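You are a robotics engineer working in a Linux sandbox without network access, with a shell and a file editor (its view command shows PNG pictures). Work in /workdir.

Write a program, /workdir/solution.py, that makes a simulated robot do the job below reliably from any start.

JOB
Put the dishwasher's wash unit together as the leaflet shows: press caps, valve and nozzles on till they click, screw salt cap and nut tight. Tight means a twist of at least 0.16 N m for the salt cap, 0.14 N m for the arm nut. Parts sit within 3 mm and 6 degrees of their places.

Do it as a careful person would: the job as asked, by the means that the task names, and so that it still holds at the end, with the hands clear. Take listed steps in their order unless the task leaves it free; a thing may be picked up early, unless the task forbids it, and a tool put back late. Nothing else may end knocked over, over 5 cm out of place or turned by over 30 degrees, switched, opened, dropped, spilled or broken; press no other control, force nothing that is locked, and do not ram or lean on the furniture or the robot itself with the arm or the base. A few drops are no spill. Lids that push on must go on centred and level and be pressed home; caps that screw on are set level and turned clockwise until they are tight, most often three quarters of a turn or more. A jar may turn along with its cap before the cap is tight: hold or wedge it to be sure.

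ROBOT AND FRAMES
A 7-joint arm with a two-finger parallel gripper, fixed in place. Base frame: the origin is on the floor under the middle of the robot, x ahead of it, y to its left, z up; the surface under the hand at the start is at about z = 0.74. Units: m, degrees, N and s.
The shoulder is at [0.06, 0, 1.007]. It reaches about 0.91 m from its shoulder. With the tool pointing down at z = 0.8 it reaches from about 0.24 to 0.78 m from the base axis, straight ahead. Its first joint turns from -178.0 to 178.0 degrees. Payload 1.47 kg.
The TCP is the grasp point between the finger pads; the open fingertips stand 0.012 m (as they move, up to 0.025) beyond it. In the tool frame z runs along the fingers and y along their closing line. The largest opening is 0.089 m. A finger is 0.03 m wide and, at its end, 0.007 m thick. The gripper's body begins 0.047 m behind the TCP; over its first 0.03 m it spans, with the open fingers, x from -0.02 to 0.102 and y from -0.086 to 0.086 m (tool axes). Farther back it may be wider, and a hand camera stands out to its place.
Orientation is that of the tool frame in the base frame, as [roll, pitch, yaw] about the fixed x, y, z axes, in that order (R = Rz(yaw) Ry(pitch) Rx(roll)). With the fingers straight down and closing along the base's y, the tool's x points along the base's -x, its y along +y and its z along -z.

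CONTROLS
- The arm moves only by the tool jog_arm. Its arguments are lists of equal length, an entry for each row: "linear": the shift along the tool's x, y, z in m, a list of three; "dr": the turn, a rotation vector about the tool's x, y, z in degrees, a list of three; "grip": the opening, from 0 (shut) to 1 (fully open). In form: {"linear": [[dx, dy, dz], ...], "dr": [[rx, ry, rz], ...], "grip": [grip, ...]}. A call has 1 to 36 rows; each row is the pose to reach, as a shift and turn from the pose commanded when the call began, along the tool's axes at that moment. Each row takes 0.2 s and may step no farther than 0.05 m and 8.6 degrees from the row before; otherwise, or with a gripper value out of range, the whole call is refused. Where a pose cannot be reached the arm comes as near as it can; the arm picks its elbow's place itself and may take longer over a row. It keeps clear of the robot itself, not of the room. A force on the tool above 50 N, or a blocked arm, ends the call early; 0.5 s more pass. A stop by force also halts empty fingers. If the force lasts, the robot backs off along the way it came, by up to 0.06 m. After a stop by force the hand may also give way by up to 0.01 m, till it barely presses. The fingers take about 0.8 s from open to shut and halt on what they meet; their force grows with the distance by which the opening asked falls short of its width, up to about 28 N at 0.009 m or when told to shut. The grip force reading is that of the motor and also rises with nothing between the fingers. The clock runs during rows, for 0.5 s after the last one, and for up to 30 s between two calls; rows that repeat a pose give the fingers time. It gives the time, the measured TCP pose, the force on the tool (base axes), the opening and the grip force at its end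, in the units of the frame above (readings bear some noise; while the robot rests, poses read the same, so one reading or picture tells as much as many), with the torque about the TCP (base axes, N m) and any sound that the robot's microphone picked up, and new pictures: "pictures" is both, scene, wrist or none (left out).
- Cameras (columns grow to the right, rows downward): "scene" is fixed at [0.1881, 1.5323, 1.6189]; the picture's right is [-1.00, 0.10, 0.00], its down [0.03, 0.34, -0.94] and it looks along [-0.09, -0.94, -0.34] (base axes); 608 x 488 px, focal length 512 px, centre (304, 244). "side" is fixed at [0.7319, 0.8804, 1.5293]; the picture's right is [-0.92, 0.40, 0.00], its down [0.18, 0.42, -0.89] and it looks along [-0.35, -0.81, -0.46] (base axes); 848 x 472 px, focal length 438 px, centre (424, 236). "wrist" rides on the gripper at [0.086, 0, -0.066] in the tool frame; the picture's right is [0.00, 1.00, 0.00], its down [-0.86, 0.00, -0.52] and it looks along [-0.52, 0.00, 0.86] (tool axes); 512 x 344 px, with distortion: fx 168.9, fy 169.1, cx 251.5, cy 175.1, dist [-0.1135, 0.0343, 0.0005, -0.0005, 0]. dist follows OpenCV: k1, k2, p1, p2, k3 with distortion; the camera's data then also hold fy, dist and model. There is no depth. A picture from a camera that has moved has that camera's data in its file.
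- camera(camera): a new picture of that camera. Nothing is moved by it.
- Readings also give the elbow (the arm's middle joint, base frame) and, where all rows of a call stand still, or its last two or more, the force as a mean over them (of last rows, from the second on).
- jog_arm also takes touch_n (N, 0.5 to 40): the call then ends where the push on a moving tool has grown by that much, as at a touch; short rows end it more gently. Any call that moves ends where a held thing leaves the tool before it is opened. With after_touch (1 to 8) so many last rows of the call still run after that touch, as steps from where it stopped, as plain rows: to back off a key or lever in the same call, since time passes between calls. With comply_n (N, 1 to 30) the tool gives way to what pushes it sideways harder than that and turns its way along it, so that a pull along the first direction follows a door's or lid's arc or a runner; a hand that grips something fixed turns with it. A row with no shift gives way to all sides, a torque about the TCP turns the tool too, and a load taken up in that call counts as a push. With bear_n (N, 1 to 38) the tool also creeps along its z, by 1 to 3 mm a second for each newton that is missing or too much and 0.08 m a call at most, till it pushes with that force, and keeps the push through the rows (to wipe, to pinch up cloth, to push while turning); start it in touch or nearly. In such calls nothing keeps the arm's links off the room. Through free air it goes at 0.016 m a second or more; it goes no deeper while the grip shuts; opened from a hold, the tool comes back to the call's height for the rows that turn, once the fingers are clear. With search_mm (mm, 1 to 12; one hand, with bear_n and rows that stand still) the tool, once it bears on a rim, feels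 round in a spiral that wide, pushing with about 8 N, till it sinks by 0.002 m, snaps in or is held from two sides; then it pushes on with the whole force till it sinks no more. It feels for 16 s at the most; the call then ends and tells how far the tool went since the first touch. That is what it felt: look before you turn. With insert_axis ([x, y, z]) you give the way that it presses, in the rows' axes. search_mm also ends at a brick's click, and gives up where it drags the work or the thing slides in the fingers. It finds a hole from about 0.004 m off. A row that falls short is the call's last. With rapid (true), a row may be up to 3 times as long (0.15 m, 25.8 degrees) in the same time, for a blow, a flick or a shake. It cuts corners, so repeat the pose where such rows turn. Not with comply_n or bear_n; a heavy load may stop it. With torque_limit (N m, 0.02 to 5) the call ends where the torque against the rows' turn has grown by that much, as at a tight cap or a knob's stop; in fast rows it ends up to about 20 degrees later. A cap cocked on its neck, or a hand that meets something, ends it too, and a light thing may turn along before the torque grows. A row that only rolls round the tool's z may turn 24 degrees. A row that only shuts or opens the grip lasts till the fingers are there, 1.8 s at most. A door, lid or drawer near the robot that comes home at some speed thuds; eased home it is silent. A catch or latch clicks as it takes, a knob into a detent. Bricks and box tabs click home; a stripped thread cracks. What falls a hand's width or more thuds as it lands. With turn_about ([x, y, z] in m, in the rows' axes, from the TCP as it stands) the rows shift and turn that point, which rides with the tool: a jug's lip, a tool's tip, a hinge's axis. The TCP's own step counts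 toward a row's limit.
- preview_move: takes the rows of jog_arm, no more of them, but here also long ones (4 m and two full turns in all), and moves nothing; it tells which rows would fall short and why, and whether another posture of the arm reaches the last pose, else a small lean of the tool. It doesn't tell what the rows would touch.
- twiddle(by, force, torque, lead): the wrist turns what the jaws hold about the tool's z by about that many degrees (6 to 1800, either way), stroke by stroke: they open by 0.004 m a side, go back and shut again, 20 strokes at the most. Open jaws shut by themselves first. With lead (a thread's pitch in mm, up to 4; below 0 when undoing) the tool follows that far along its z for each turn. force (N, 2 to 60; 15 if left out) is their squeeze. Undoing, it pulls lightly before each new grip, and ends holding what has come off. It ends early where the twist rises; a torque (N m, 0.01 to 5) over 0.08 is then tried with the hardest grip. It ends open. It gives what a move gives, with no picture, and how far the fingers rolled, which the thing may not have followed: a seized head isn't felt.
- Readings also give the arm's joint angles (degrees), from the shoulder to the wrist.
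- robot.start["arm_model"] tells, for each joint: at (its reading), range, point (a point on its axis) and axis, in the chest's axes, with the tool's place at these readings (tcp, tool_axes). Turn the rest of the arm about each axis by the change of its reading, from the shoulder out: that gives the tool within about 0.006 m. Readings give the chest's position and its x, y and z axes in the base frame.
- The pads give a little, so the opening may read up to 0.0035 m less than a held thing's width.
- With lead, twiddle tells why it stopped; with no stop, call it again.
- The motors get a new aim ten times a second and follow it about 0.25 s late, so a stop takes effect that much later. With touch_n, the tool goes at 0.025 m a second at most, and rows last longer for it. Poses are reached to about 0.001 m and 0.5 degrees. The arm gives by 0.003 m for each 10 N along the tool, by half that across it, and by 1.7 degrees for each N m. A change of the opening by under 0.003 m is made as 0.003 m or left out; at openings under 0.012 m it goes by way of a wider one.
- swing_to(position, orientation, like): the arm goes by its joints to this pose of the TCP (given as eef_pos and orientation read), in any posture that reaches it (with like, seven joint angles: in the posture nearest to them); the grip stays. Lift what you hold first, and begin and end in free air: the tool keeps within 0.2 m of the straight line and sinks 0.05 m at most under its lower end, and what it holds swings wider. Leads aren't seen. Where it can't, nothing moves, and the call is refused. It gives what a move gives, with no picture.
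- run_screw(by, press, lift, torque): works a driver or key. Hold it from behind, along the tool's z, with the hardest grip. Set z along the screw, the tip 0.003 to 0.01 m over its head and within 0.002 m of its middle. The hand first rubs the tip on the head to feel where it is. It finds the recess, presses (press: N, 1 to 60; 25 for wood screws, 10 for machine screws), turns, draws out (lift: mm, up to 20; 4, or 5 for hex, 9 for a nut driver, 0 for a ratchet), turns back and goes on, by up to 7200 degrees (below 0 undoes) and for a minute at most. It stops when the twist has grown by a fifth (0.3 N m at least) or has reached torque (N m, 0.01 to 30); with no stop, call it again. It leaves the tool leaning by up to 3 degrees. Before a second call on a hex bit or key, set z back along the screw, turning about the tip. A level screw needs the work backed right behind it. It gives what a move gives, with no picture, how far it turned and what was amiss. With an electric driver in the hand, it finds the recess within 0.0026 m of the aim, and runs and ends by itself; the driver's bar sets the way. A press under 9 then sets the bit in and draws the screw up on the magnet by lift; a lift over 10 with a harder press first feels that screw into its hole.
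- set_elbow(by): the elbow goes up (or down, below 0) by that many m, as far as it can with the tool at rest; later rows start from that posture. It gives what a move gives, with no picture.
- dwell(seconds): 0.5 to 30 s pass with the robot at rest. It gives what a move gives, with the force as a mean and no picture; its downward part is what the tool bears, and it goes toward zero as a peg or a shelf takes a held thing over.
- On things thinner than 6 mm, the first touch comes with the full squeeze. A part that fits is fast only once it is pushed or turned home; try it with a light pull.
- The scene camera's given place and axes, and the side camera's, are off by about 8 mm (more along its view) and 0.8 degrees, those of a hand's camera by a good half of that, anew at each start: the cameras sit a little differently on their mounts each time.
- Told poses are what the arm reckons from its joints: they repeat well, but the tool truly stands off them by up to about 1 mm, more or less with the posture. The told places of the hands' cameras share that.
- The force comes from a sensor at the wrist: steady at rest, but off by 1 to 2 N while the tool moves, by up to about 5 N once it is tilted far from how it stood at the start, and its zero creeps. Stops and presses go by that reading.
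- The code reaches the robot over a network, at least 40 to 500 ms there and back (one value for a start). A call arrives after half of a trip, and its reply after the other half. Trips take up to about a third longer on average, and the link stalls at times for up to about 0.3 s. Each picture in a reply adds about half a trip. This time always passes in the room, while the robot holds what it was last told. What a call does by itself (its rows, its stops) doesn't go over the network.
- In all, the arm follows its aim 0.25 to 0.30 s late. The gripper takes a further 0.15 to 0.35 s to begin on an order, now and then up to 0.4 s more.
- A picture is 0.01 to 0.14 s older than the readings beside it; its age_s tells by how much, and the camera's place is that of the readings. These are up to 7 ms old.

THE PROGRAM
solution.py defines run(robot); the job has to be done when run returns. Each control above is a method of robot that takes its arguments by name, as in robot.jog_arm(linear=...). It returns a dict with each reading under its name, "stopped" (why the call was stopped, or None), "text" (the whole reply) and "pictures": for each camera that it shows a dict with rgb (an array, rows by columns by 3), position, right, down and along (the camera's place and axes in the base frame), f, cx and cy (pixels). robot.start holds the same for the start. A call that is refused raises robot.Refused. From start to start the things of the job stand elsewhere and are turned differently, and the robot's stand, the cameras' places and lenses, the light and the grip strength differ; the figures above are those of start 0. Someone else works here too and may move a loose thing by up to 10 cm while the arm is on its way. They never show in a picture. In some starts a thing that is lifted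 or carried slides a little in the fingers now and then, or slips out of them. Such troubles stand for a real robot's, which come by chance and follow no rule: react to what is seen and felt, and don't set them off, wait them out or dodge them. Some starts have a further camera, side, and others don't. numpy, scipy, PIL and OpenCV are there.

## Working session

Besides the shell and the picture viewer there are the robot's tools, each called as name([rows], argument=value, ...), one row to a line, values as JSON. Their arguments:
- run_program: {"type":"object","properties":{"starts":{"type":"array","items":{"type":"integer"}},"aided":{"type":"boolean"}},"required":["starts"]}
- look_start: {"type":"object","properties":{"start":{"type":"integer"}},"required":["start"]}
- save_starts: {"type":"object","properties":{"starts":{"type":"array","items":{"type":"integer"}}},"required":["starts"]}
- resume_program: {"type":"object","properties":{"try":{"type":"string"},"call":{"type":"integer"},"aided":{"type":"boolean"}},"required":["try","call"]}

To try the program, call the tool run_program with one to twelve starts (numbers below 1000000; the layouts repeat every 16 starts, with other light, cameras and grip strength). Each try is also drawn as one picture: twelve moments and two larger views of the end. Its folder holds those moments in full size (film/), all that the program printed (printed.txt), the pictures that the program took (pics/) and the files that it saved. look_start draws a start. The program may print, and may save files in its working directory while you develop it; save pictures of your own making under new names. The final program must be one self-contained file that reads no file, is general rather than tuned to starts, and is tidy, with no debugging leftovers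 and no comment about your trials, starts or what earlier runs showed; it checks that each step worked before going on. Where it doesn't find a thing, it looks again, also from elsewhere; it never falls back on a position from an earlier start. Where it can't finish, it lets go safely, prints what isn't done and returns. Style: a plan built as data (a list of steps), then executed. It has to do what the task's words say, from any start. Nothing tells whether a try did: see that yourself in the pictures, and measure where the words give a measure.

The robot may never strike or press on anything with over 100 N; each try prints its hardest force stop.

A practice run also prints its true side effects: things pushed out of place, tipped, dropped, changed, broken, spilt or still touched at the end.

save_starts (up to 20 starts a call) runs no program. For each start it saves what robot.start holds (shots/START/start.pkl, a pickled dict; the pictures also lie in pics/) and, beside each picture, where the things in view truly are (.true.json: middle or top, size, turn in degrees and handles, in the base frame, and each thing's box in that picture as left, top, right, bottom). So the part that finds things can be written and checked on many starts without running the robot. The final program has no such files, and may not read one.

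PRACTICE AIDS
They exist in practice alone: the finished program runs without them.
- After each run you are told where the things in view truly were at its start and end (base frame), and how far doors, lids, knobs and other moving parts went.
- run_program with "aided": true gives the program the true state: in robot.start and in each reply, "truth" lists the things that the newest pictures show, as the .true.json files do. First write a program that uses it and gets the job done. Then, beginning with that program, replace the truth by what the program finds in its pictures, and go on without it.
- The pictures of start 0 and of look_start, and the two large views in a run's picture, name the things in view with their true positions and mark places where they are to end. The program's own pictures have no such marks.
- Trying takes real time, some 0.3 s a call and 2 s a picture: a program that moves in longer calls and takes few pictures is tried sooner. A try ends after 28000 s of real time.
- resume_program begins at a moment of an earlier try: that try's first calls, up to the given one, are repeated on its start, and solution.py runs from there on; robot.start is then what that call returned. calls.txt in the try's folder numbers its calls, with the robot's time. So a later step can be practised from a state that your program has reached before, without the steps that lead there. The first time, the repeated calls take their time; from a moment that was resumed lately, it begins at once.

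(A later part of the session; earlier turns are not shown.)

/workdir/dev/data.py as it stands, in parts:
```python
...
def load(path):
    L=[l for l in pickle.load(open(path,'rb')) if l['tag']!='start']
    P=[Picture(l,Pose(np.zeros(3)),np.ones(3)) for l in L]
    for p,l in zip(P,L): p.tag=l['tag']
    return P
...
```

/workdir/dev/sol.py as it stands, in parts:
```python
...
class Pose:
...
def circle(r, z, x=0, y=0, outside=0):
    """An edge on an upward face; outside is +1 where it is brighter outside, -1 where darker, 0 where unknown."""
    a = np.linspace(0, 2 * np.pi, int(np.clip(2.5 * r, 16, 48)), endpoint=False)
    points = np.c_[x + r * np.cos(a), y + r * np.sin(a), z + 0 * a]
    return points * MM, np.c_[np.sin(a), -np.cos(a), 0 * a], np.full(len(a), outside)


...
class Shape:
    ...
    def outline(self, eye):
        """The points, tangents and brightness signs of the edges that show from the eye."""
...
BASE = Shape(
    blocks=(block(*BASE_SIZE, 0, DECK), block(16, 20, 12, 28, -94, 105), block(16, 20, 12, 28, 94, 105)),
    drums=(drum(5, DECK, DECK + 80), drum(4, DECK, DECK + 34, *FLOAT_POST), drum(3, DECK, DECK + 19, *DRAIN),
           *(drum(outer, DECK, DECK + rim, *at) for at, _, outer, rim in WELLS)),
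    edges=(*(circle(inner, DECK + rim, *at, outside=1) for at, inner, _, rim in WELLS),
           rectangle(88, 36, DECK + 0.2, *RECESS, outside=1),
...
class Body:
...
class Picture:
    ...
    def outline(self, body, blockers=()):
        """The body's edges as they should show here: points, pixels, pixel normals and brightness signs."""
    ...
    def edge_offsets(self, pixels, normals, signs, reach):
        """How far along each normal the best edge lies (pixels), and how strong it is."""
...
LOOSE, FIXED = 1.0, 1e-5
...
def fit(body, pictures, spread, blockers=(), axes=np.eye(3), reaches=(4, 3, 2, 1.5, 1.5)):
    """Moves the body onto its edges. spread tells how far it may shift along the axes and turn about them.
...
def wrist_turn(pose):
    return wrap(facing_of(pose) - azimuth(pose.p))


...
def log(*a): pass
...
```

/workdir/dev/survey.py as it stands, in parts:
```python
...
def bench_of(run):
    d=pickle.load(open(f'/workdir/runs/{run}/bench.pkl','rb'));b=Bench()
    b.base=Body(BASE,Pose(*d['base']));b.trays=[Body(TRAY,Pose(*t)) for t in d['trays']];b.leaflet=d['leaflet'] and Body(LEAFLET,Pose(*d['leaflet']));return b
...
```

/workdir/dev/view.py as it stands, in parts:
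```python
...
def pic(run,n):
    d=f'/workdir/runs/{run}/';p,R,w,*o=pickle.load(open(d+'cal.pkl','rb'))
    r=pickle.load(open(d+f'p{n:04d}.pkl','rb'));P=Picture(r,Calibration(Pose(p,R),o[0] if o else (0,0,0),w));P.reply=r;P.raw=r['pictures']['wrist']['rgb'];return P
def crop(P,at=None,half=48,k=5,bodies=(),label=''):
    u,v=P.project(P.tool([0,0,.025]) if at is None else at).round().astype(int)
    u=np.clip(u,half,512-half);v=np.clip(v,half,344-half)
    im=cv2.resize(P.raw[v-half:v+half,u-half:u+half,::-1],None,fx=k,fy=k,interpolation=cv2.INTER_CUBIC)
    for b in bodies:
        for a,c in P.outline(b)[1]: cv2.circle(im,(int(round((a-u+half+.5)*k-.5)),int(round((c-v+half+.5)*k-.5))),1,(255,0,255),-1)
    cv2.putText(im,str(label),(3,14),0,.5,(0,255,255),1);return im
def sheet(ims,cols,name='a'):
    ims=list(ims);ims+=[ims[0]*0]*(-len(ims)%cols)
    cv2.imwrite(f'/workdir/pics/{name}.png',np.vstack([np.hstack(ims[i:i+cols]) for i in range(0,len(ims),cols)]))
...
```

```bash
cd /workdir && for a in "18 822 846" "22 886 910" "23 917 941" "29 903 927"; do set -- $a; echo "== $1"; sed -n $2,$3p runs/011_start$1/log.txt | cut -c1-150 | grep -v '^   base'; done
```

```text
== 18
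  #500 t1024 jog_arm 5  p[478.3, 416.5, 880.3] F[1.3, 1.3, 6.9] Tz0.01 w15.6/27 j3,7 -16,144
   X push12 e [-0.14 -0.21] d 3.7 F [1.64 0.05] 7.5
  #501 t1026 jog_arm 6  p[477.7, 416.9, 879.0] F[2.0, 1.7, 12.6] Tz0.03 w15.6/28 j3,7 -16,144
   X push19 e [0.11 0.47] d 5.0 F [ 2.2  -0.32] 13.1
  #502 t1028 jog_arm 5  p[477.6, 416.7, 878.1] F[1.2, 1.2, 17.8] Tz0.01 w15.6/28 j3,7 -16,144
   X push23 e [0.06 0.4 ] d 5.9 F [1.36 0.03] 18.4
   sinks 0.13
  #503 t1030 jog_arm 8  p[478.0, 416.6, 878.9] F[0.7, 0.9, 8.6] Tz0.00 w15.6/28 j3,7 -16,144
  #504 t1033 jog_arm 1  p[478.0, 416.3, 880.8] F[0.5, 0.0, -0.4] Tz0.02 w24.8/0 j3,7 -16,144
  #505 t1034 jog_arm 3  p[478.0, 416.7, 901.5] F[0.4, -0.2, -0.5] Tz0.02 w24.8/0 j3,7 -17,145
  #506 picture
   arm [ 0.13 -0.31 -0.09] yaw -2.96 lean 0.1 0.73 166 1
   press aim [ 2.67 -1.76  0.35]
  #507 t1036 jog_arm 1  p[478.0, 416.8, 901.4] F[0.4, -0.1, -0.6] Tz0.01 w0.0/23 j3,7 -17,145
  #508 t1037 jog_arm 2  p[480.6, 415.2, 902.4] F[0.3, -0.1, -0.5] Tz0.01 w0.0/23 j3,7 -17,144
  #509 t1040 jog_arm 15 {'touch_n': 3} p[481.0, 415.6, 885.4] F[0.6, -0.1, 1.0] Tz0.01 w0.0/23 j3,7 -16,144 stopped in row 15: the force on the tool c
   top met [ 0.22  0.52 -2.49]
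  #510 t1042 jog_arm 5  p[481.1, 415.7, 884.7] F[1.9, 1.6, 5.6] Tz0.03 w0.0/22 j3,7 -16,144
   press 12 F [1.65 1.62 5.96] at [ 0.32  0.62 -3.19]
  #511 t1044 jog_arm 6  p[480.6, 415.5, 884.0] F[3.4, 3.2, 13.2] Tz0.05 w0.0/22 j3,7 -16,144
   press 19 F [ 3.09  3.18 13.65] at [-0.18  0.42 -3.89]
  #512 t1046 jog_arm 6  p[481.2, 415.5, 883.1] F[2.5, 2.5, 19.8] Tz0.02 w0.0/22 j3,7 -16,144
   press 26 F [ 2.08  2.58 20.23] at [ 0.42  0.42 -4.79]
  #513 t1048 jog_arm 6  p[481.2, 415.5, 882.6] F[2.5, 2.1, 27.3] Tz0.04 w0.0/22 j3,7 -16,144
== 22
  #517 t1084 jog_arm 5  p[532.6, 468.2, 878.5] F[4.0, 1.4, 6.2] Tz0.00 w15.5/28 j3,7 44,-134 stops so far: 1, the hardest at 50 N
   X push12 e [ 1.59 -0.43] d 5.6 F [4.05 0.28] 6.4
  #518 t1086 jog_arm 6  p[532.6, 467.8, 876.6] F[4.2, 1.4, 12.2] Tz0.00 w15.5/28 j3,7 44,-133 stops so far: 1, the hardest at 50 N
   X push19 e [ 1.58 -0.71] d 7.5 F [4.07 0.13] 12.4
  #519 t1088 jog_arm 5  p[532.4, 467.3, 875.1] F[5.3, 2.0, 16.4] Tz-0.03 w15.5/28 j3,7 44,-133 stops so far: 1, the hardest at 50 N
   X push23 e [ 1.45 -1.03] d 9.0 F [5.46 0.44] 16.5
   sinks 0.21
  #520 t1090 jog_arm 7  p[532.4, 468.3, 876.3] F[1.3, -0.1, 8.9] Tz0.01 w15.5/28 j3,7 44,-134 stops so far: 1, the hardest at 50 N
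  #521 t1092 jog_arm 1  p[532.5, 468.1, 878.6] F[0.6, -0.1, 0.1] Tz0.01 w24.8/0 j3,7 44,-134 stops so far: 1, the hardest at 50 N
  #522 t1094 jog_arm 3  p[532.8, 467.9, 902.4] F[0.2, -0.1, -0.1] Tz0.00 w24.8/0 j3,7 44,-135 stops so far: 1, the hardest at 50 N
  #523 picture
   arm [ 0.46 -0.03  1.37] yaw -3.27 lean 0.3 0.81 150 1
   press aim [-1.32 -0.07 -0.19]
  #524 t1096 jog_arm 1  p[532.6, 467.8, 901.9] F[0.2, 0.0, -0.1] Tz0.00 w0.0/23 j3,7 44,-135 stops so far: 1, the hardest at 50 N
  #525 t1097 jog_arm 2  p[531.0, 467.6, 901.8] F[0.2, 0.0, 0.2] Tz0.00 w0.0/22 j3,7 45,-135 stops so far: 1, the hardest at 50 N
  #526 t1100 jog_arm 15 {'touch_n': 3} p[532.2, 468.5, 885.5] F[0.1, -0.3, 1.5] Tz0.01 w0.0/23 j3,7 44,-134 stops so far: 1, the hardest at 50 N stopp
   top met [ 0.78  0.43 -2.39]
  #527 t1102 jog_arm 6  p[531.5, 466.4, 884.3] F[3.4, 1.3, 6.0] Tz-0.02 w0.0/22 j3,7 44,-134 stops so far: 1, the hardest at 50 N
   press 12 F [3.21 1.53 5.75] at [ 0.08 -1.67 -3.59]
  #528 t1104 jog_arm 6  p[531.8, 466.0, 882.9] F[4.0, 1.4, 12.3] Tz-0.03 w0.0/22 j3,7 44,-134 stops so far: 1, the hardest at 50 N
   press 19 F [ 3.8   1.53 12.17] at [ 0.38 -2.07 -4.99]
  #529 t1106 jog_arm 6  p[531.8, 465.9, 882.3] F[6.3, 2.7, 19.1] Tz-0.06 w0.0/22 j3,7 44,-134 stops so far: 1, the hardest at 50 N
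   press 26 F [ 6.15  2.63 19.1 ] at [ 0.38 -2.17 -5.59]
  #530 t1108 jog_arm 6  p[532.3, 465.4, 881.3] F[6.4, 2.9, 26.0] Tz-0.08 w0.0/22 j3,7 44,-134 stops so far: 1, the hardest at 50 N
== 23
  #609 t1237 jog_arm 5  p[484.3, 455.7, 881.7] F[1.4, 3.4, 7.9] Tz-0.01 w16.0/28 j3,7 -32,138
   X push12 e [-0.27  0.84] d 2.1 F [ 3.8  -0.72] 7.6
  #610 t1239 jog_arm 6  p[484.2, 455.7, 880.8] F[0.7, 2.8, 13.7] Tz-0.03 w16.0/28 j3,7 -32,138
   X push19 e [-0.13  0.85] d 3.0 F [ 2.91 -0.08] 13.7
  #611 t1240 jog_arm 5  p[484.2, 455.7, 879.9] F[1.5, 2.8, 18.3] Tz-0.01 w15.6/28 j3,7 -32,138
   X push23 e [0.03 0.76] d 3.9 F [ 3.31 -0.89] 18.3
   sinks 0.14
  #612 t1243 jog_arm 8  p[484.6, 455.9, 880.3] F[0.2, 1.6, 9.0] Tz-0.03 w15.6/28 j3,7 -32,138
  #613 t1245 jog_arm 1  p[484.4, 455.9, 882.5] F[-0.3, -0.2, 0.0] Tz-0.02 w24.7/0 j3,7 -32,138
  #614 t1246 jog_arm 3  p[484.2, 455.2, 902.3] F[0.1, -0.3, 0.3] Tz-0.02 w24.7/0 j3,7 -32,139
  #615 picture
   arm [-0.04  0.26  0.56] yaw 0.84 lean 0.6 0.59 148 6
   press aim [-0.19  0.3  -0.13]
  #616 t1248 jog_arm 1  p[484.0, 455.3, 902.1] F[0.1, 0.0, 0.3] Tz-0.01 w0.0/23 j3,7 -32,139
  #617 t1249 jog_arm 2  p[484.0, 455.3, 902.1] F[0.0, -0.2, 0.2] Tz-0.02 w0.0/23 j3,7 -32,139
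  #618 t1253 jog_arm 15 {'touch_n': 3} p[484.8, 456.7, 885.8] F[-0.1, -0.3, 1.5] Tz-0.02 w0.0/23 j3,7 -32,139 stopped in row 14: the force on the tool
   top met [ 0.58  0.94 -2.09]
  #619 t1255 jog_arm 6  p[484.5, 456.2, 885.0] F[0.7, 0.8, 6.3] Tz-0.01 w0.0/22 j3,7 -32,138
   press 12 F [0.76 0.95 6.14] at [ 0.28  0.44 -2.89]
  #620 t1257 jog_arm 6  p[483.6, 456.3, 884.2] F[2.0, 2.3, 12.4] Tz0.01 w0.0/22 j3,7 -32,138
   press 19 F [ 1.85  2.23 12.37] at [-0.62  0.54 -3.69]
  #621 t1259 jog_arm 6  p[483.5, 456.1, 883.6] F[1.1, 2.6, 21.0] Tz-0.01 w0.0/22 j3,7 -32,138
   press 26 F [ 1.17  2.9  20.68] at [-0.72  0.34 -4.29]
  #622 t1260 jog_arm 6  p[483.5, 456.1, 883.1] F[0.5, 3.0, 26.8] Tz-0.03 w0.0/22 j3,7 -32,138
== 29
  #535 t1268 jog_arm 5  p[405.6, 480.6, 880.4] F[-0.6, 1.6, 7.6] Tz0.03 w16.0/28 j3,7 14,110
   X push12 e [0.71 0.49] d 3.8 F [ 1.26 -0.65] 7.4
  #536 t1270 jog_arm 6  p[405.0, 480.4, 878.8] F[-0.8, 1.6, 13.2] Tz0.03 w16.0/28 j3,7 14,110
   X push19 e [0.98 0.88] d 5.4 F [ 1.38 -0.4 ] 13.1
  #537 t1272 jog_arm 5  p[404.6, 480.1, 878.1] F[-0.3, 1.5, 18.5] Tz0.03 w15.5/28 j3,7 14,110
   X push23 e [0.99 1.17] d 6.1 F [ 0.91 -0.97] 18.3
   sinks 0.16
  #538 t1275 jog_arm 8  p[405.1, 480.5, 878.9] F[-1.0, 1.3, 7.6] Tz0.01 w15.5/28 j3,7 14,110
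  #539 t1278 jog_arm 1  p[404.8, 480.2, 880.9] F[-0.3, 0.2, 0.2] Tz0.01 w24.8/0 j3,7 14,110
  #540 t1279 jog_arm 3  p[404.9, 480.1, 902.3] F[-0.2, 0.4, 0.3] Tz0.02 w24.8/0 j3,7 14,109
  #541 picture
   arm [ 0.17  0.   -0.75] yaw -0.42 lean 0.3 0.76 168 1
   press aim [ 0.96 -0.74 -0.13]
  #542 t1282 jog_arm 1  p[404.9, 480.0, 902.0] F[0.0, 0.3, 0.2] Tz0.01 w0.0/23 j3,7 14,109
  #543 t1283 jog_arm 2  p[406.5, 480.0, 901.8] F[-0.2, 0.3, 0.2] Tz0.02 w0.0/23 j3,7 14,110
  #544 t1287 jog_arm 15 {'touch_n': 3} p[405.9, 480.3, 884.2] F[-0.5, 0.5, 1.9] Tz0.01 w0.0/22 j3,7 14,110 stopped in row 15: the force on the tool ch
   top met [-0.07  0.8  -3.69]
  #545 t1289 jog_arm 5  p[404.8, 479.3, 883.4] F[-0.3, 1.6, 6.5] Tz0.01 w0.0/22 j3,7 14,110
   press 12 F [-0.2   1.13  6.34] at [-1.17 -0.2  -4.49]
  #546 t1291 jog_arm 6  p[404.1, 479.2, 882.0] F[-0.7, 1.5, 12.7] Tz0.01 w0.0/22 j3,7 14,110
   press 19 F [-0.49  1.32 12.56] at [-1.87 -0.3  -5.89]
  #547 t1294 jog_arm 6  p[403.7, 479.4, 881.1] F[-0.5, 1.7, 20.5] Tz0.04 w0.0/23 j3,7 14,110
   press 26 F [-0.41  1.42 19.98] at [-2.27 -0.1  -6.79]
  #548 t1296 jog_arm 6  p[403.6, 479.1, 880.4] F[-0.7, 1.9, 27.9] Tz0.02 w0.0/22 j3,7 14,110
```

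```bash
cd /workdir/dev && cat > t30.py <<'EOF'
from view import *
import glob,re
ims=[]
for run,n in (('011_start18',506),('011_start22',523),('011_start23',615),('011_start29',541),('011_start19',0)):
    ns=sorted(int(f[-8:-4]) for f in glob.glob(f'/workdir/runs/{run}/p0*.pkl'))
    if n==0: continue
    i=ns.index(n)
    for m in ns[i-4:i-3]+ns[i-1:i+2]:
        ims.append(crop(pic(run,m),half=36,k=5,label=f'{run[9:]} {m}'))
sheet(ims,4)
EOF
python3 t30.py
```

```text
(no output)
```

View /workdir/pics/a.png

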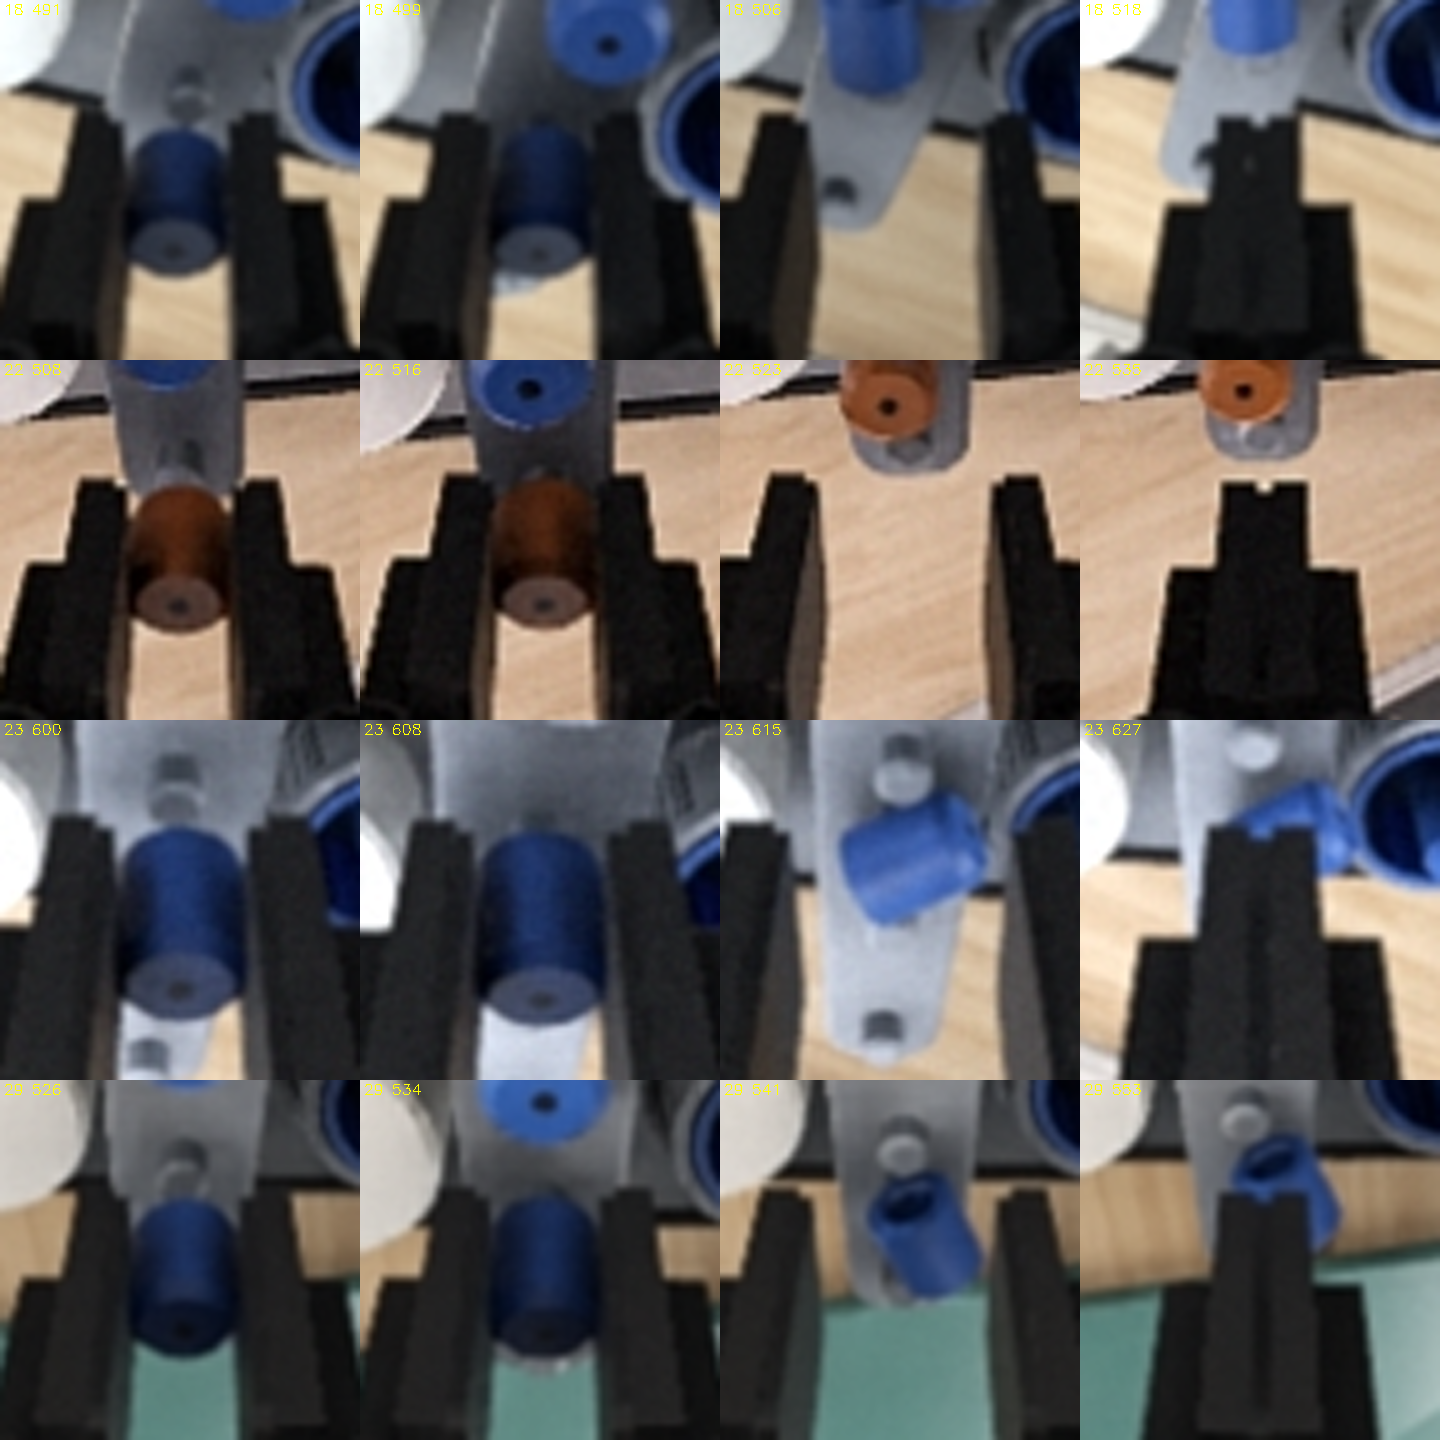

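```bash
cd /workdir && cat > dev/noz3.py <<'EOF'
import re,glob,sys,numpy as np
num=lambda s:[float(x) for x in re.findall(r'-?\d+\.?\d*',s)]
for want in (45,77,109):
  for f in sorted(glob.glob(f'/workdir/runs/{sys.argv[1]}_start*/log.txt')):
    L=open(f).read().split('\n');h=''
    for i,l in enumerate(L):
        if l.startswith('====='): h=l
        if 'nozzle' not in h or abs(num(h)[0])!=want or not l.startswith('   sinks'): continue
        j=i
        while 'X begin' not in L[j]: j-=1
        s=''
        for m in L[j:i]:
            if m.startswith('   X'): v=num(m[m.index(' e '):]); s+='%4.1f@%2.0f '%(v[2],v[5]); d=v[2]
            elif ' p[' in m: z=num(m[m.index(' p['):])[2]
        s+='| '
        for m in L[i+1:i+30]:
            if 'X missed' in m: s+='miss '
            if ' p[' in m and 'jog_arm' in m and s.count(';')<2: v=num(m[m.index(' p['):]); s+='%4.1f@%2.0f;'%(d+z-v[2],v[5])
            if 'top met' in m: s+='| %4.1f '%(8.2-num(m)[2])
            if m.startswith('   press ') and 'aim' not in m: v=num(m); s+='%4.1f@%2.0f '%(8.2-v[6],v[3])
            if 'heard' in m: s+='H'
            if 'TROUBLE' in m or 'X touch' in m or m.startswith('====='): break
        print(want,f.split('/')[3][9:],i,s)
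EOF
python3 dev/noz3.py 011
```

```text
45 17 844  0.5@ 3  0.8@ 8  1.1@16  1.4@19 | miss  1.1@ 8; 0.9@ 3;
45 17 1137  0.8@ 4  1.9@ 7  3.1@15  4.6@19 |  3.8@ 5; 3.5@ 1;|  2.2  2.9@ 7  3.7@16  4.7@22  5.8@28 H 9.5@28 
45 18 756  1.0@ 4  2.1@ 8  3.1@15  4.6@19 |  3.9@ 4; 3.6@-1;|  1.9  2.7@ 7  3.6@17  4.6@22  5.5@28 H 9.3@29 
45 19 690  0.7@ 4  1.0@ 9  2.0@15  4.9@16 |  4.6@ 6; 5.3@ 0;
45 19 767  0.6@ 3  2.3@ 8  3.1@14  4.6@19 |  4.2@ 7; 3.6@ 0;|  2.2  3.2@ 7  3.8@15  4.8@22 H 9.1@23 
45 19 836  0.9@ 3  1.9@ 7  3.3@14  5.1@17 |  4.6@ 7; 5.1@ 0;|  2.4  2.9@ 7  3.8@14 H 8.6@17 
45 21 729  1.3@ 4  2.4@ 9  3.6@17  5.0@19 |  4.1@ 6; 3.8@ 1;|  1.6  2.4@ 8  3.1@17  4.2@23 H 8.4@25 
45 22 653  1.0@ 3  2.2@ 8  3.4@14  5.2@18 |  4.8@ 8; 4.2@-0;|  3.4  3.8@ 6  4.6@14  6.2@21 H10.1@22 
45 23 922  1.0@ 3  2.1@ 8  3.0@14  3.9@18 |  3.5@ 9; 1.3@ 0;| 10.3 11.1@ 6 11.9@12 12.5@21 13.0@27 13.7@34 14.0@39 
45 23 1028 -1.9@ 4 -1.1@ 8 -0.3@14  0.2@20 | miss -0.9@ 9;-1.6@ 4;
45 23 1063 -1.3@ 1 -0.6@ 7  0.2@14  0.7@18 | miss -0.2@14;-0.7@ 8;
45 23 1098 -1.9@ 4 -1.1@ 9 -0.5@14  0.2@20 | miss -0.7@ 9;-1.6@ 4;
45 23 1171 -2.3@ 0 -1.6@ 6 -0.8@12 -0.3@18 | miss -1.0@13;-1.6@ 9;
45 23 1206 -2.5@ 4 -1.7@ 8 -1.0@13 -0.5@18 | miss -1.4@ 8;-2.0@ 4;
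45 24 708  0.8@ 4  2.3@ 9  3.1@16  4.5@18 |  3.8@ 3; 3.6@-0;|  2.7  3.6@ 8  4.4@16  5.8@23 H 9.7@24 
45 24 777  0.9@ 4  2.2@ 9  2.9@14  4.6@18 |  4.1@ 6; 4.8@-0;|  3.0  3.6@ 7  4.0@15  5.4@22 H 8.8@22 
45 29 644  0.6@ 3  2.2@ 8  4.1@13  5.1@17 |  4.7@ 8; 3.9@ 0;|  2.4  2.8@ 6  3.6@13 H 8.3@16 
45 29 711  0.8@ 3  1.9@ 8  2.7@14  3.4@18 | miss  3.7@ 8;-1.8@ 0;
45 29 839  0.6@ 3  1.8@ 8  3.0@15  4.3@18 |  3.7@ 7; 3.1@ 0;|  2.2  2.7@ 7  3.6@15  4.5@21 H 9.1@24 
45 30 690  1.1@ 3  2.2@ 8  4.5@14  5.5@20 |  4.6@ 5; 3.8@-0;|  2.3  3.1@ 8  4.4@16 H 8.8@18 
45 30 757  1.2@ 3  2.5@ 9  4.5@14  5.4@20 |  4.9@ 6; 4.1@ 0;|  2.5  3.1@ 8  4.2@16 H 8.5@16 
45 31 634  1.0@ 3  2.4@ 9  3.3@15  5.0@19 |  4.4@ 6; 4.9@ 1;|  2.1  3.0@ 8  4.1@16  5.2@22 H 8.8@25 
45 32 640  0.6@ 4  1.0@ 9  2.2@14  7.6@13 |  7.0@ 4; 5.8@ 0;| 10.2 11.2@ 7 12.0@14 12.5@23 12.9@29 13.4@35 13.7@40 
45 32 772 -2.5@ 3 -1.0@ 9 -0.4@17  0.0@23 | miss -1.3@ 6;-2.8@ 1;
45 32 1312  1.4@ 3  2.6@ 9  3.4@15  4.8@19 |  4.4@ 5; 4.4@ 0;|  2.2  3.0@ 8  3.6@16  4.6@21  5.6@28 H 9.4@30 
77 17 1436  2.9@ 4  4.1@ 8  6.2@12  9.4@18 |  9.4@ 2;H 9.3@ 1;
77 18 827  2.3@ 3  3.7@ 8  5.0@13  5.9@18 |  5.1@ 9; 3.2@-0;| 10.7 11.4@ 6 12.1@14 13.0@20 13.5@28 13.7@34 14.1@40 
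77 18 933  2.4@ 3  3.1@ 8  4.3@14  4.8@18 | miss  4.2@ 8; 0.2@ 0;
77 18 968  2.6@ 3  3.7@ 8  5.1@14  5.6@18 | miss  4.9@ 9; 0.6@ 1;
77 18 1003  2.4@ 4  4.1@ 7  5.2@12  6.1@19 |  5.2@ 8; 3.6@-0;
77 19 903  2.6@ 4  3.9@ 8  5.2@14  6.9@18 |  6.0@ 7; 4.9@ 0;|  3.6  4.5@ 7  5.8@14  7.2@21 H11.6@23 
77 21 798  2.3@ 3  3.9@ 8  6.1@15  7.1@19 |  6.2@ 6; 5.1@ 1;|  2.7  4.2@ 8  5.5@16  7.0@21 H10.8@24 
77 21 867  2.3@ 4  3.9@ 8  5.2@14  7.3@20 |  5.7@ 5; 5.0@ 1;|  3.0  4.4@ 8  5.3@16  6.4@21 H11.0@23 
77 22 822  2.4@ 3  4.3@ 8  5.5@14  7.4@18 |  6.5@ 6; 5.5@ 0;|  4.5  5.5@ 8  7.0@15  8.4@21 H12.8@23 
77 23 1502  2.6@ 3  4.2@ 8  5.3@14  7.2@17 |  6.2@ 8; 5.4@-0;|  3.6  4.7@ 7  5.9@14  7.7@21 H11.6@23 
77 24 847  2.4@ 4  4.1@ 8  5.3@15  7.1@19 |  5.9@ 5; 5.0@-0;|  3.9  5.3@ 9  6.2@15  8.0@23 H11.9@24 
77 29 908  2.1@ 3  3.8@ 7  5.4@13  6.1@18 |  5.3@ 8; 3.3@ 0;| 11.9 12.7@ 6 14.1@13 15.0@20 15.7@27 16.2@33 17.0@39 
77 29 1129 -5.1@ 3 -4.0@ 7  1.0@10  4.0@14 |  3.5@10; 3.6@-0;|  2.5  3.2@ 7  4.9@14  6.3@19  7.0@27  7.4@33  7.9@39 
77 30 824  2.7@ 4  4.3@ 7  6.8@14  8.2@19 |  6.9@ 6; 5.9@-0;|  3.7  5.0@ 8  6.4@14 H10.9@17 
77 30 891  2.4@ 4  3.9@ 8  5.5@15  7.0@18 |  5.9@ 6; 4.7@-0;|  3.6  4.9@ 8  5.9@15  7.5@21 H11.5@24 
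77 32 1410  2.1@ 3  3.9@ 8  5.2@14  7.2@18 |  6.3@ 8; 5.0@ 0;|  3.8  4.9@ 7  5.8@14  7.3@21 H11.8@23 
77 32 1479  2.5@ 3  4.1@ 8  5.4@14  7.2@18 |  6.2@ 7; 5.3@-0;|  3.7  4.8@ 8  5.9@15  7.4@21 H11.5@24 
109 17 1713  4.3@ 4  6.1@ 7  7.7@13 10.1@19 |  7.9@ 6; 7.4@ 1;|  5.2  6.9@ 7  8.3@14 10.3@21 H14.8@22 
109 19 1101  3.7@ 4  5.7@ 7  7.6@14  9.5@18 |  8.1@ 7; 6.0@ 0;|  4.9  6.5@ 6  8.2@14  9.8@20 H14.6@22 
109 19 1170  3.4@ 3  5.3@ 7  7.1@13  9.2@17 |  8.0@ 8; 5.9@ 0;|  4.6  5.9@ 6  7.6@13  9.5@19 H13.9@21 
109 22 891  3.8@ 3  5.6@ 6  7.5@12  9.0@16 |  7.8@ 9; 5.5@ 0;| 10.6 11.8@ 6 13.2@12 13.8@19 14.8@26 15.7@33 16.1@38 
109 22 1024  3.9@ 3  5.0@ 7  6.3@12  7.5@17 | miss  7.0@ 9; 3.9@ 1;
109 22 1123  4.7@ 3  6.1@ 6  8.9@10 10.7@16 |  9.6@ 9; 8.8@-0;|  6.5  7.5@ 5  9.2@11 11.5@17 14.1@23 H15.1@31 
109 23 1571  3.5@ 3  5.7@ 6  7.4@11  9.6@16 |  8.5@ 8; 7.6@ 0;|  5.1  6.5@ 6  7.4@12  9.5@18 H13.6@22 
109 23 1640  4.3@ 4  5.7@ 7  7.8@12 10.1@18 |  8.6@ 7; 8.1@-0;|  4.7  6.7@ 7  8.1@13 10.4@19 H14.6@23 
109 24 993  3.5@ 3  5.9@ 8  7.3@13  9.5@19 |  7.8@ 6; 7.4@-0;|  4.9  6.9@ 8  8.3@15 10.3@22 11.9@28 H15.7@28 
109 24 1064  3.6@ 3  5.4@ 7  7.5@13  9.4@17 |  8.3@ 8; 6.5@-0;|  5.5  6.7@ 6  8.2@13 10.5@20 H14.7@22 
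109 30 960  4.0@ 4  5.9@ 7  7.9@14 10.3@18 |  8.4@ 6; 7.4@ 0;|  5.2  6.8@ 7  8.6@14 H13.3@17 
109 32 1548  3.5@ 3  5.7@ 7  7.5@13  9.5@17 |  8.1@ 8; 7.4@ 0;|  4.8  6.6@ 7  8.0@14 10.0@20 H14.3@22 
109 32 1617  3.9@ 4  5.4@ 7  6.9@13  9.5@18 |  7.8@ 7; 6.9@ 0;|  4.9  6.6@ 7  8.4@14  9.9@20 H14.8@23 
```

```bash
cd /workdir && echo 20; sed -n 252,300p runs/011_start20/log.txt | cut -c1-140 | grep -v jog_arm; echo; sed -n 626,646p runs/011_start20/log.txt | cut -c1-140 | grep -v jog_arm; echo 23; sed -n 1,75p runs/011_start23/log.txt | cut -c1-170 | grep -v 'jog_arm\|picture\|record';  sed -n 300,328p runs/011_start23/log.txt | cut -c1-140 | grep -v jog_arm; echo 17;  sed -n 1165,1200p runs/011_start17/log.txt | cut -c1-140 | grep -v jog_arm
```

```text
20
  #162 picture
   base [-0.23 -0.21 -0.18] 0.04 0.96 294
   check [-0.55 -0.23 -0.  ] 0.0 0.89
===== press the drain cover (-94, 52)
  #164 picture
   nadir [-0.05  0.21 -0.63] 1.0 1.0
  #167 picture
   hover [ 0.04  0.78 -0.11] 0.85
   in hand [ 0.46  0.27 32.7 ] roll 0 tilt 0
  #170 picture
  #172 picture
   slid -0.25 0.49 0.48
   base [0.6  0.15 0.32] 0.15 0.98 98
   over [0.36 0.25] 13.3
   down [-0.34 -0.05] 1.5 F [0.2 0.2 0.7]
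  #177 picture
   base [-0.47 -0.01  0.32] -0.11 0.67 145
   base [-0.46 -0.    0.35] -0.11 0.66 145
   TROUBLE the base is not where it was
  #181 t382 swing_t 0 {'position': [0.38, 0.24, 1.12], 'orientation': [180.0, 0.0, 36.94], 'like': [36.94, 0.0, 0.0, 100.0, 0.0, 80.0, 0.0]}
  #183 picture
  #185 picture
  #187 picture
  #189 picture
   base [-0.92 -0.1  -0.18] -0.12 0.94 288
  #191 picture
  #193 picture
  #195 picture

===== lay the fine filter (-88, -50)
  #441 picture
   nadir [0.3  0.53 0.51] 0.9 0.81
  #444 picture
   hover [-0.05 -0.23  0.17] 0.81
   in hand [ 0.12 -0.54 38.1 ] roll 0 tilt 0
  #447 picture
  #449 picture
   slid 0.25 0.54 0.53
   base [ 0.15 -0.01  0.61] -0.04 0.6 162
   base [ 0.18 -0.02  0.6 ] -0.03 0.6 162
   TROUBLE the base is not where it was
23
===== survey the wash unit None
  #2 t4 swing_t 0 {'position': [0.13, 0.39, 1.12], 'orientation': [180.0, 0.0, 80.52], 'like': [80.52, 0.0, 0.0, 100.0, 0.0, 80.0, 0.0]} p[126.4, 394.4, 1120.0] F[0.5, 0.
   TROUBLE the base was not found
  #28 t69 swing_t 0 {'position': [0.45, -0.07, 1.12], 'orientation': [180.0, 0.0, -9.47], 'like': [-9.47, 0.0, 0.0, 100.0, 0.0, 80.0, 0.0]} p[454.4, -65.6, 1119.9] F[0.0,
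   hover [ 0.09  0.4  -0.66] 0.93
   in hand [ 0.04 -0.55 32.7 ] roll 0 tilt 0
  #201 picture
  #203 picture
   slid -0.5 0.54 0.52
   base [ 0.09 -0.18  0.1 ] 0.15 0.99 94
   over [0.44 0.29] 13.7
   down [0.04 0.19] 9.6 F [-0.4 -0.3  0.3]
  #206 picture
   slid -0.25 0.66 0.65
   stirred 1 [-0.21 -0.25] 6.8 F [ 2.  -0.8 -0.5]
   lowered [ 0.05 -0.41] 1.4 F [ 0.  -0.1  0.8]
  #213 picture
   base [-0.29 -0.11 -0.19] -0.06 0.69 131
   base [-0.29 -0.1  -0.17] -0.06 0.69 131
   TROUBLE the base is not where it was
17
   check [-0.37 -0.38  0.  ] -0.0 0.91
===== press the blue nozzle (-77, 0)
  #704 picture
   nadir [-0.11  0.09 -0.23] 0.98 0.98
  #707 picture
   hover [-0.65  0.17 -0.16] 0.92
   in hand [ 0.03 -0.07 29.4 ] roll 0 tilt 0
  #710 picture
  #712 picture
   slid 0.0 0.37 0.37
   base [-2.77  1.97 -1.99] 0.68 0.66 100
   base [-1.74  0.94 -2.09] 3.14 0.41 99
   TROUBLE the base is not where it was
  #718 t1454 swing_t 0 {'position': [0.44, 0.11, 1.12], 'orientation': [180.0, 0.0, 15.99], 'like': [15.99, 0.0, 0.0, 100.0, 0.0, 80.0, 0.0]
  #720 picture
  #722 picture
  #724 picture
  #726 picture
   base [-0.3  -0.47  0.18] 0.09 1.0 110
   arm [-0.18 -0.03  1.26] yaw 13.05 lean 0.7 0.81 165 1
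```

```bash
cd /workdir && for d in runs/011_start*; do echo "$d $(grep -a '^   base' $d/log.txt | awk '{print $(NF-1)}' | sort -n | awk '{a[NR]=$1} END{print NR, a[1], a[int(NR*.1)+1], a[int(NR*.5)], a[int(NR*.9)]}')"; done
```

```text
runs/011_start17 119 0.39 0.45 0.99 1.0
runs/011_start18 89 0.71 0.97 1.0 1.0
runs/011_start19 78 0.74 0.96 1.0 1.0
runs/011_start20 99 0.58 0.6 0.69 0.96
runs/011_start21 70 0.7 0.93 1.0 1.0
runs/011_start22 92 0.76 0.97 1.0 1.0
runs/011_start23 111 0.69 0.97 1.0 1.0
runs/011_start24 76 0.76 0.96 1.0 1.0
runs/011_start29 107 0.74 0.98 1.0 1.0
runs/011_start30 71 0.74 0.97 1.0 1.0
runs/011_start31 149 0.22 0.44 0.89 1.0
runs/011_start32 144 0.77 0.98 1.0 1.0
```

```bash
cd /workdir/dev && cat survey.py data.py | head -80; cat > t31.py <<'EOF'
from view import *
def bench_base(run):
    b=pickle.load(open(f'/workdir/runs/{run}/bench.pkl','rb'));return Body(BASE,Pose(*b['base']))
ims=[]
for run,n in (('011_start20',177),('011_start20',449),('011_start23',213),('011_start17',712)):
    P=pic(run,n);b=bench_base(run)
    b2,m,c=fit(b,[P],(0.004,0.004,0.001,FIXED,FIXED,0.03))
    k=2;im=cv2.resize(P.raw[:290,64:448,::-1],None,fx=k,fy=k,interpolation=cv2.INTER_CUBIC)
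    pts,px,nr,sg=P.outline(b2);off,st=P.edge_offsets(px,nr,sg,1.5)
    for (a,c_),o,s in zip(px,off,st):
        col=(0,255,0) if s>3 and abs(o)<.9 else (0,0,255) if s<=3 else (255,0,255)
        cv2.circle(im,(int(round((a-64+.5)*k-.5)),int(round((c_+.5)*k-.5))),1,col,-1)
    print(run,n,m,c,P.tool.p,wrist_turn(P.tool));ims.append(im)
sheet(ims,2)
EOF
python3 t31.py
```

```text
from view import *
import re
RUNS=sorted([d for d in os.listdir('/workdir/runs') if re.match(r'0(08|09|1\d|2\d)_start',d) and os.path.exists(f'/workdir/runs/{d}/bench.pkl')])
def survey_pics(run):
    ns=[]
    for l in open(f'/workdir/runs/{run}/log.txt'):
        if l.startswith('=====') and 'survey' not in l: break
        if l.strip().endswith('picture'): ns.append(int(l.strip()[1:].split()[0]))
    return ns
def bench_of(run):
    d=pickle.load(open(f'/workdir/runs/{run}/bench.pkl','rb'));b=Bench()
    b.base=Body(BASE,Pose(*d['base']));b.trays=[Body(TRAY,Pose(*t)) for t in d['trays']];b.leaflet=d['leaflet'] and Body(LEAFLET,Pose(*d['leaflet']));return b
def tname(t): return {'bare spray arm':'spray arm'}.get(t['name'],t['name'])
import pickle,glob,json,sys
sys.path.insert(0,'/workdir/dev')
from sol import *
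np.set_printoptions(precision=2,suppress=True,linewidth=170)
def truth(s):
    d={}
    for f in glob.glob(f'/workdir/shots/{s%16}/pics/*.true.json'):
        for t in json.load(open(f))['things']: d[(t['name'],tuple(t['centre']))]=t
    return list(d.values())
def true_base(s):
    t=[t for t in truth(s) if t['name']=='wash unit base'][0]
    return Body(BASE,standing(at_height(t['centre'],.74)-.01*level(t['yaw']+90),t['yaw']))
def load(path):
    L=[l for l in pickle.load(open(path,'rb')) if l['tag']!='start']
    P=[Picture(l,Pose(np.zeros(3)),np.ones(3)) for l in L]
    for p,l in zip(P,L): p.tag=l['tag']
    return P
def draw(p,bodies,k=2,blockers=()):
    im=cv2.resize(p.image[:,:,::-1].clip(0,255).astype(np.uint8),None,fx=k,fy=k,interpolation=2)
    cs,_=cv2.findContours(cv2.resize(p.free,None,fx=k,fy=k),cv2.RETR_LIST,1);cv2.drawContours(im,cs,-1,(255,255,0),1)
    for b in bodies:
        for u,v in p.outline(b,blockers)[1]: cv2.circle(im,(int(round((u+.5)*k-.5)),int(round((v+.5)*k-.5))),0 if k<4 else 1,(255,0,255),-1)
    return im
SETS=[(int(f.split('start')[1].split('/')[0]),f) for f in sorted(glob.glob('/workdir/runs/006_*/log.pkl'))]

def calibrated(s,f):
    P=load(f);cal=[p for p in P if p.tag=='cal']
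    b,m,q=calibrate(true_base(s),cal,Pose(np.zeros(3)))
    for p in P:p.remount(m)
    b,m,q=calibrate(b,[p for p in P if p.tag in('cal','find')],m)
    w=np.median(np.vstack([p.colours(b.pose(BASE.face)) for p in cal]),0);w/=w.mean()
    for p in P:p.remount(m);p.white=w
    return P,b
011_start20 177 0.6291390728476821 151 [0.52 0.34 0.84] -0.2283523156239653
011_start20 449 0.49557522123893805 226 [0.43 0.4  0.84] 0.08296753070231944
011_start23 213 0.6546762589928058 139 [0.55 0.49 0.84] 0.08595261417539746
011_start17 712 0.2608695652173913 299 [0.39 0.54 0.89] -150.11454523845208
```

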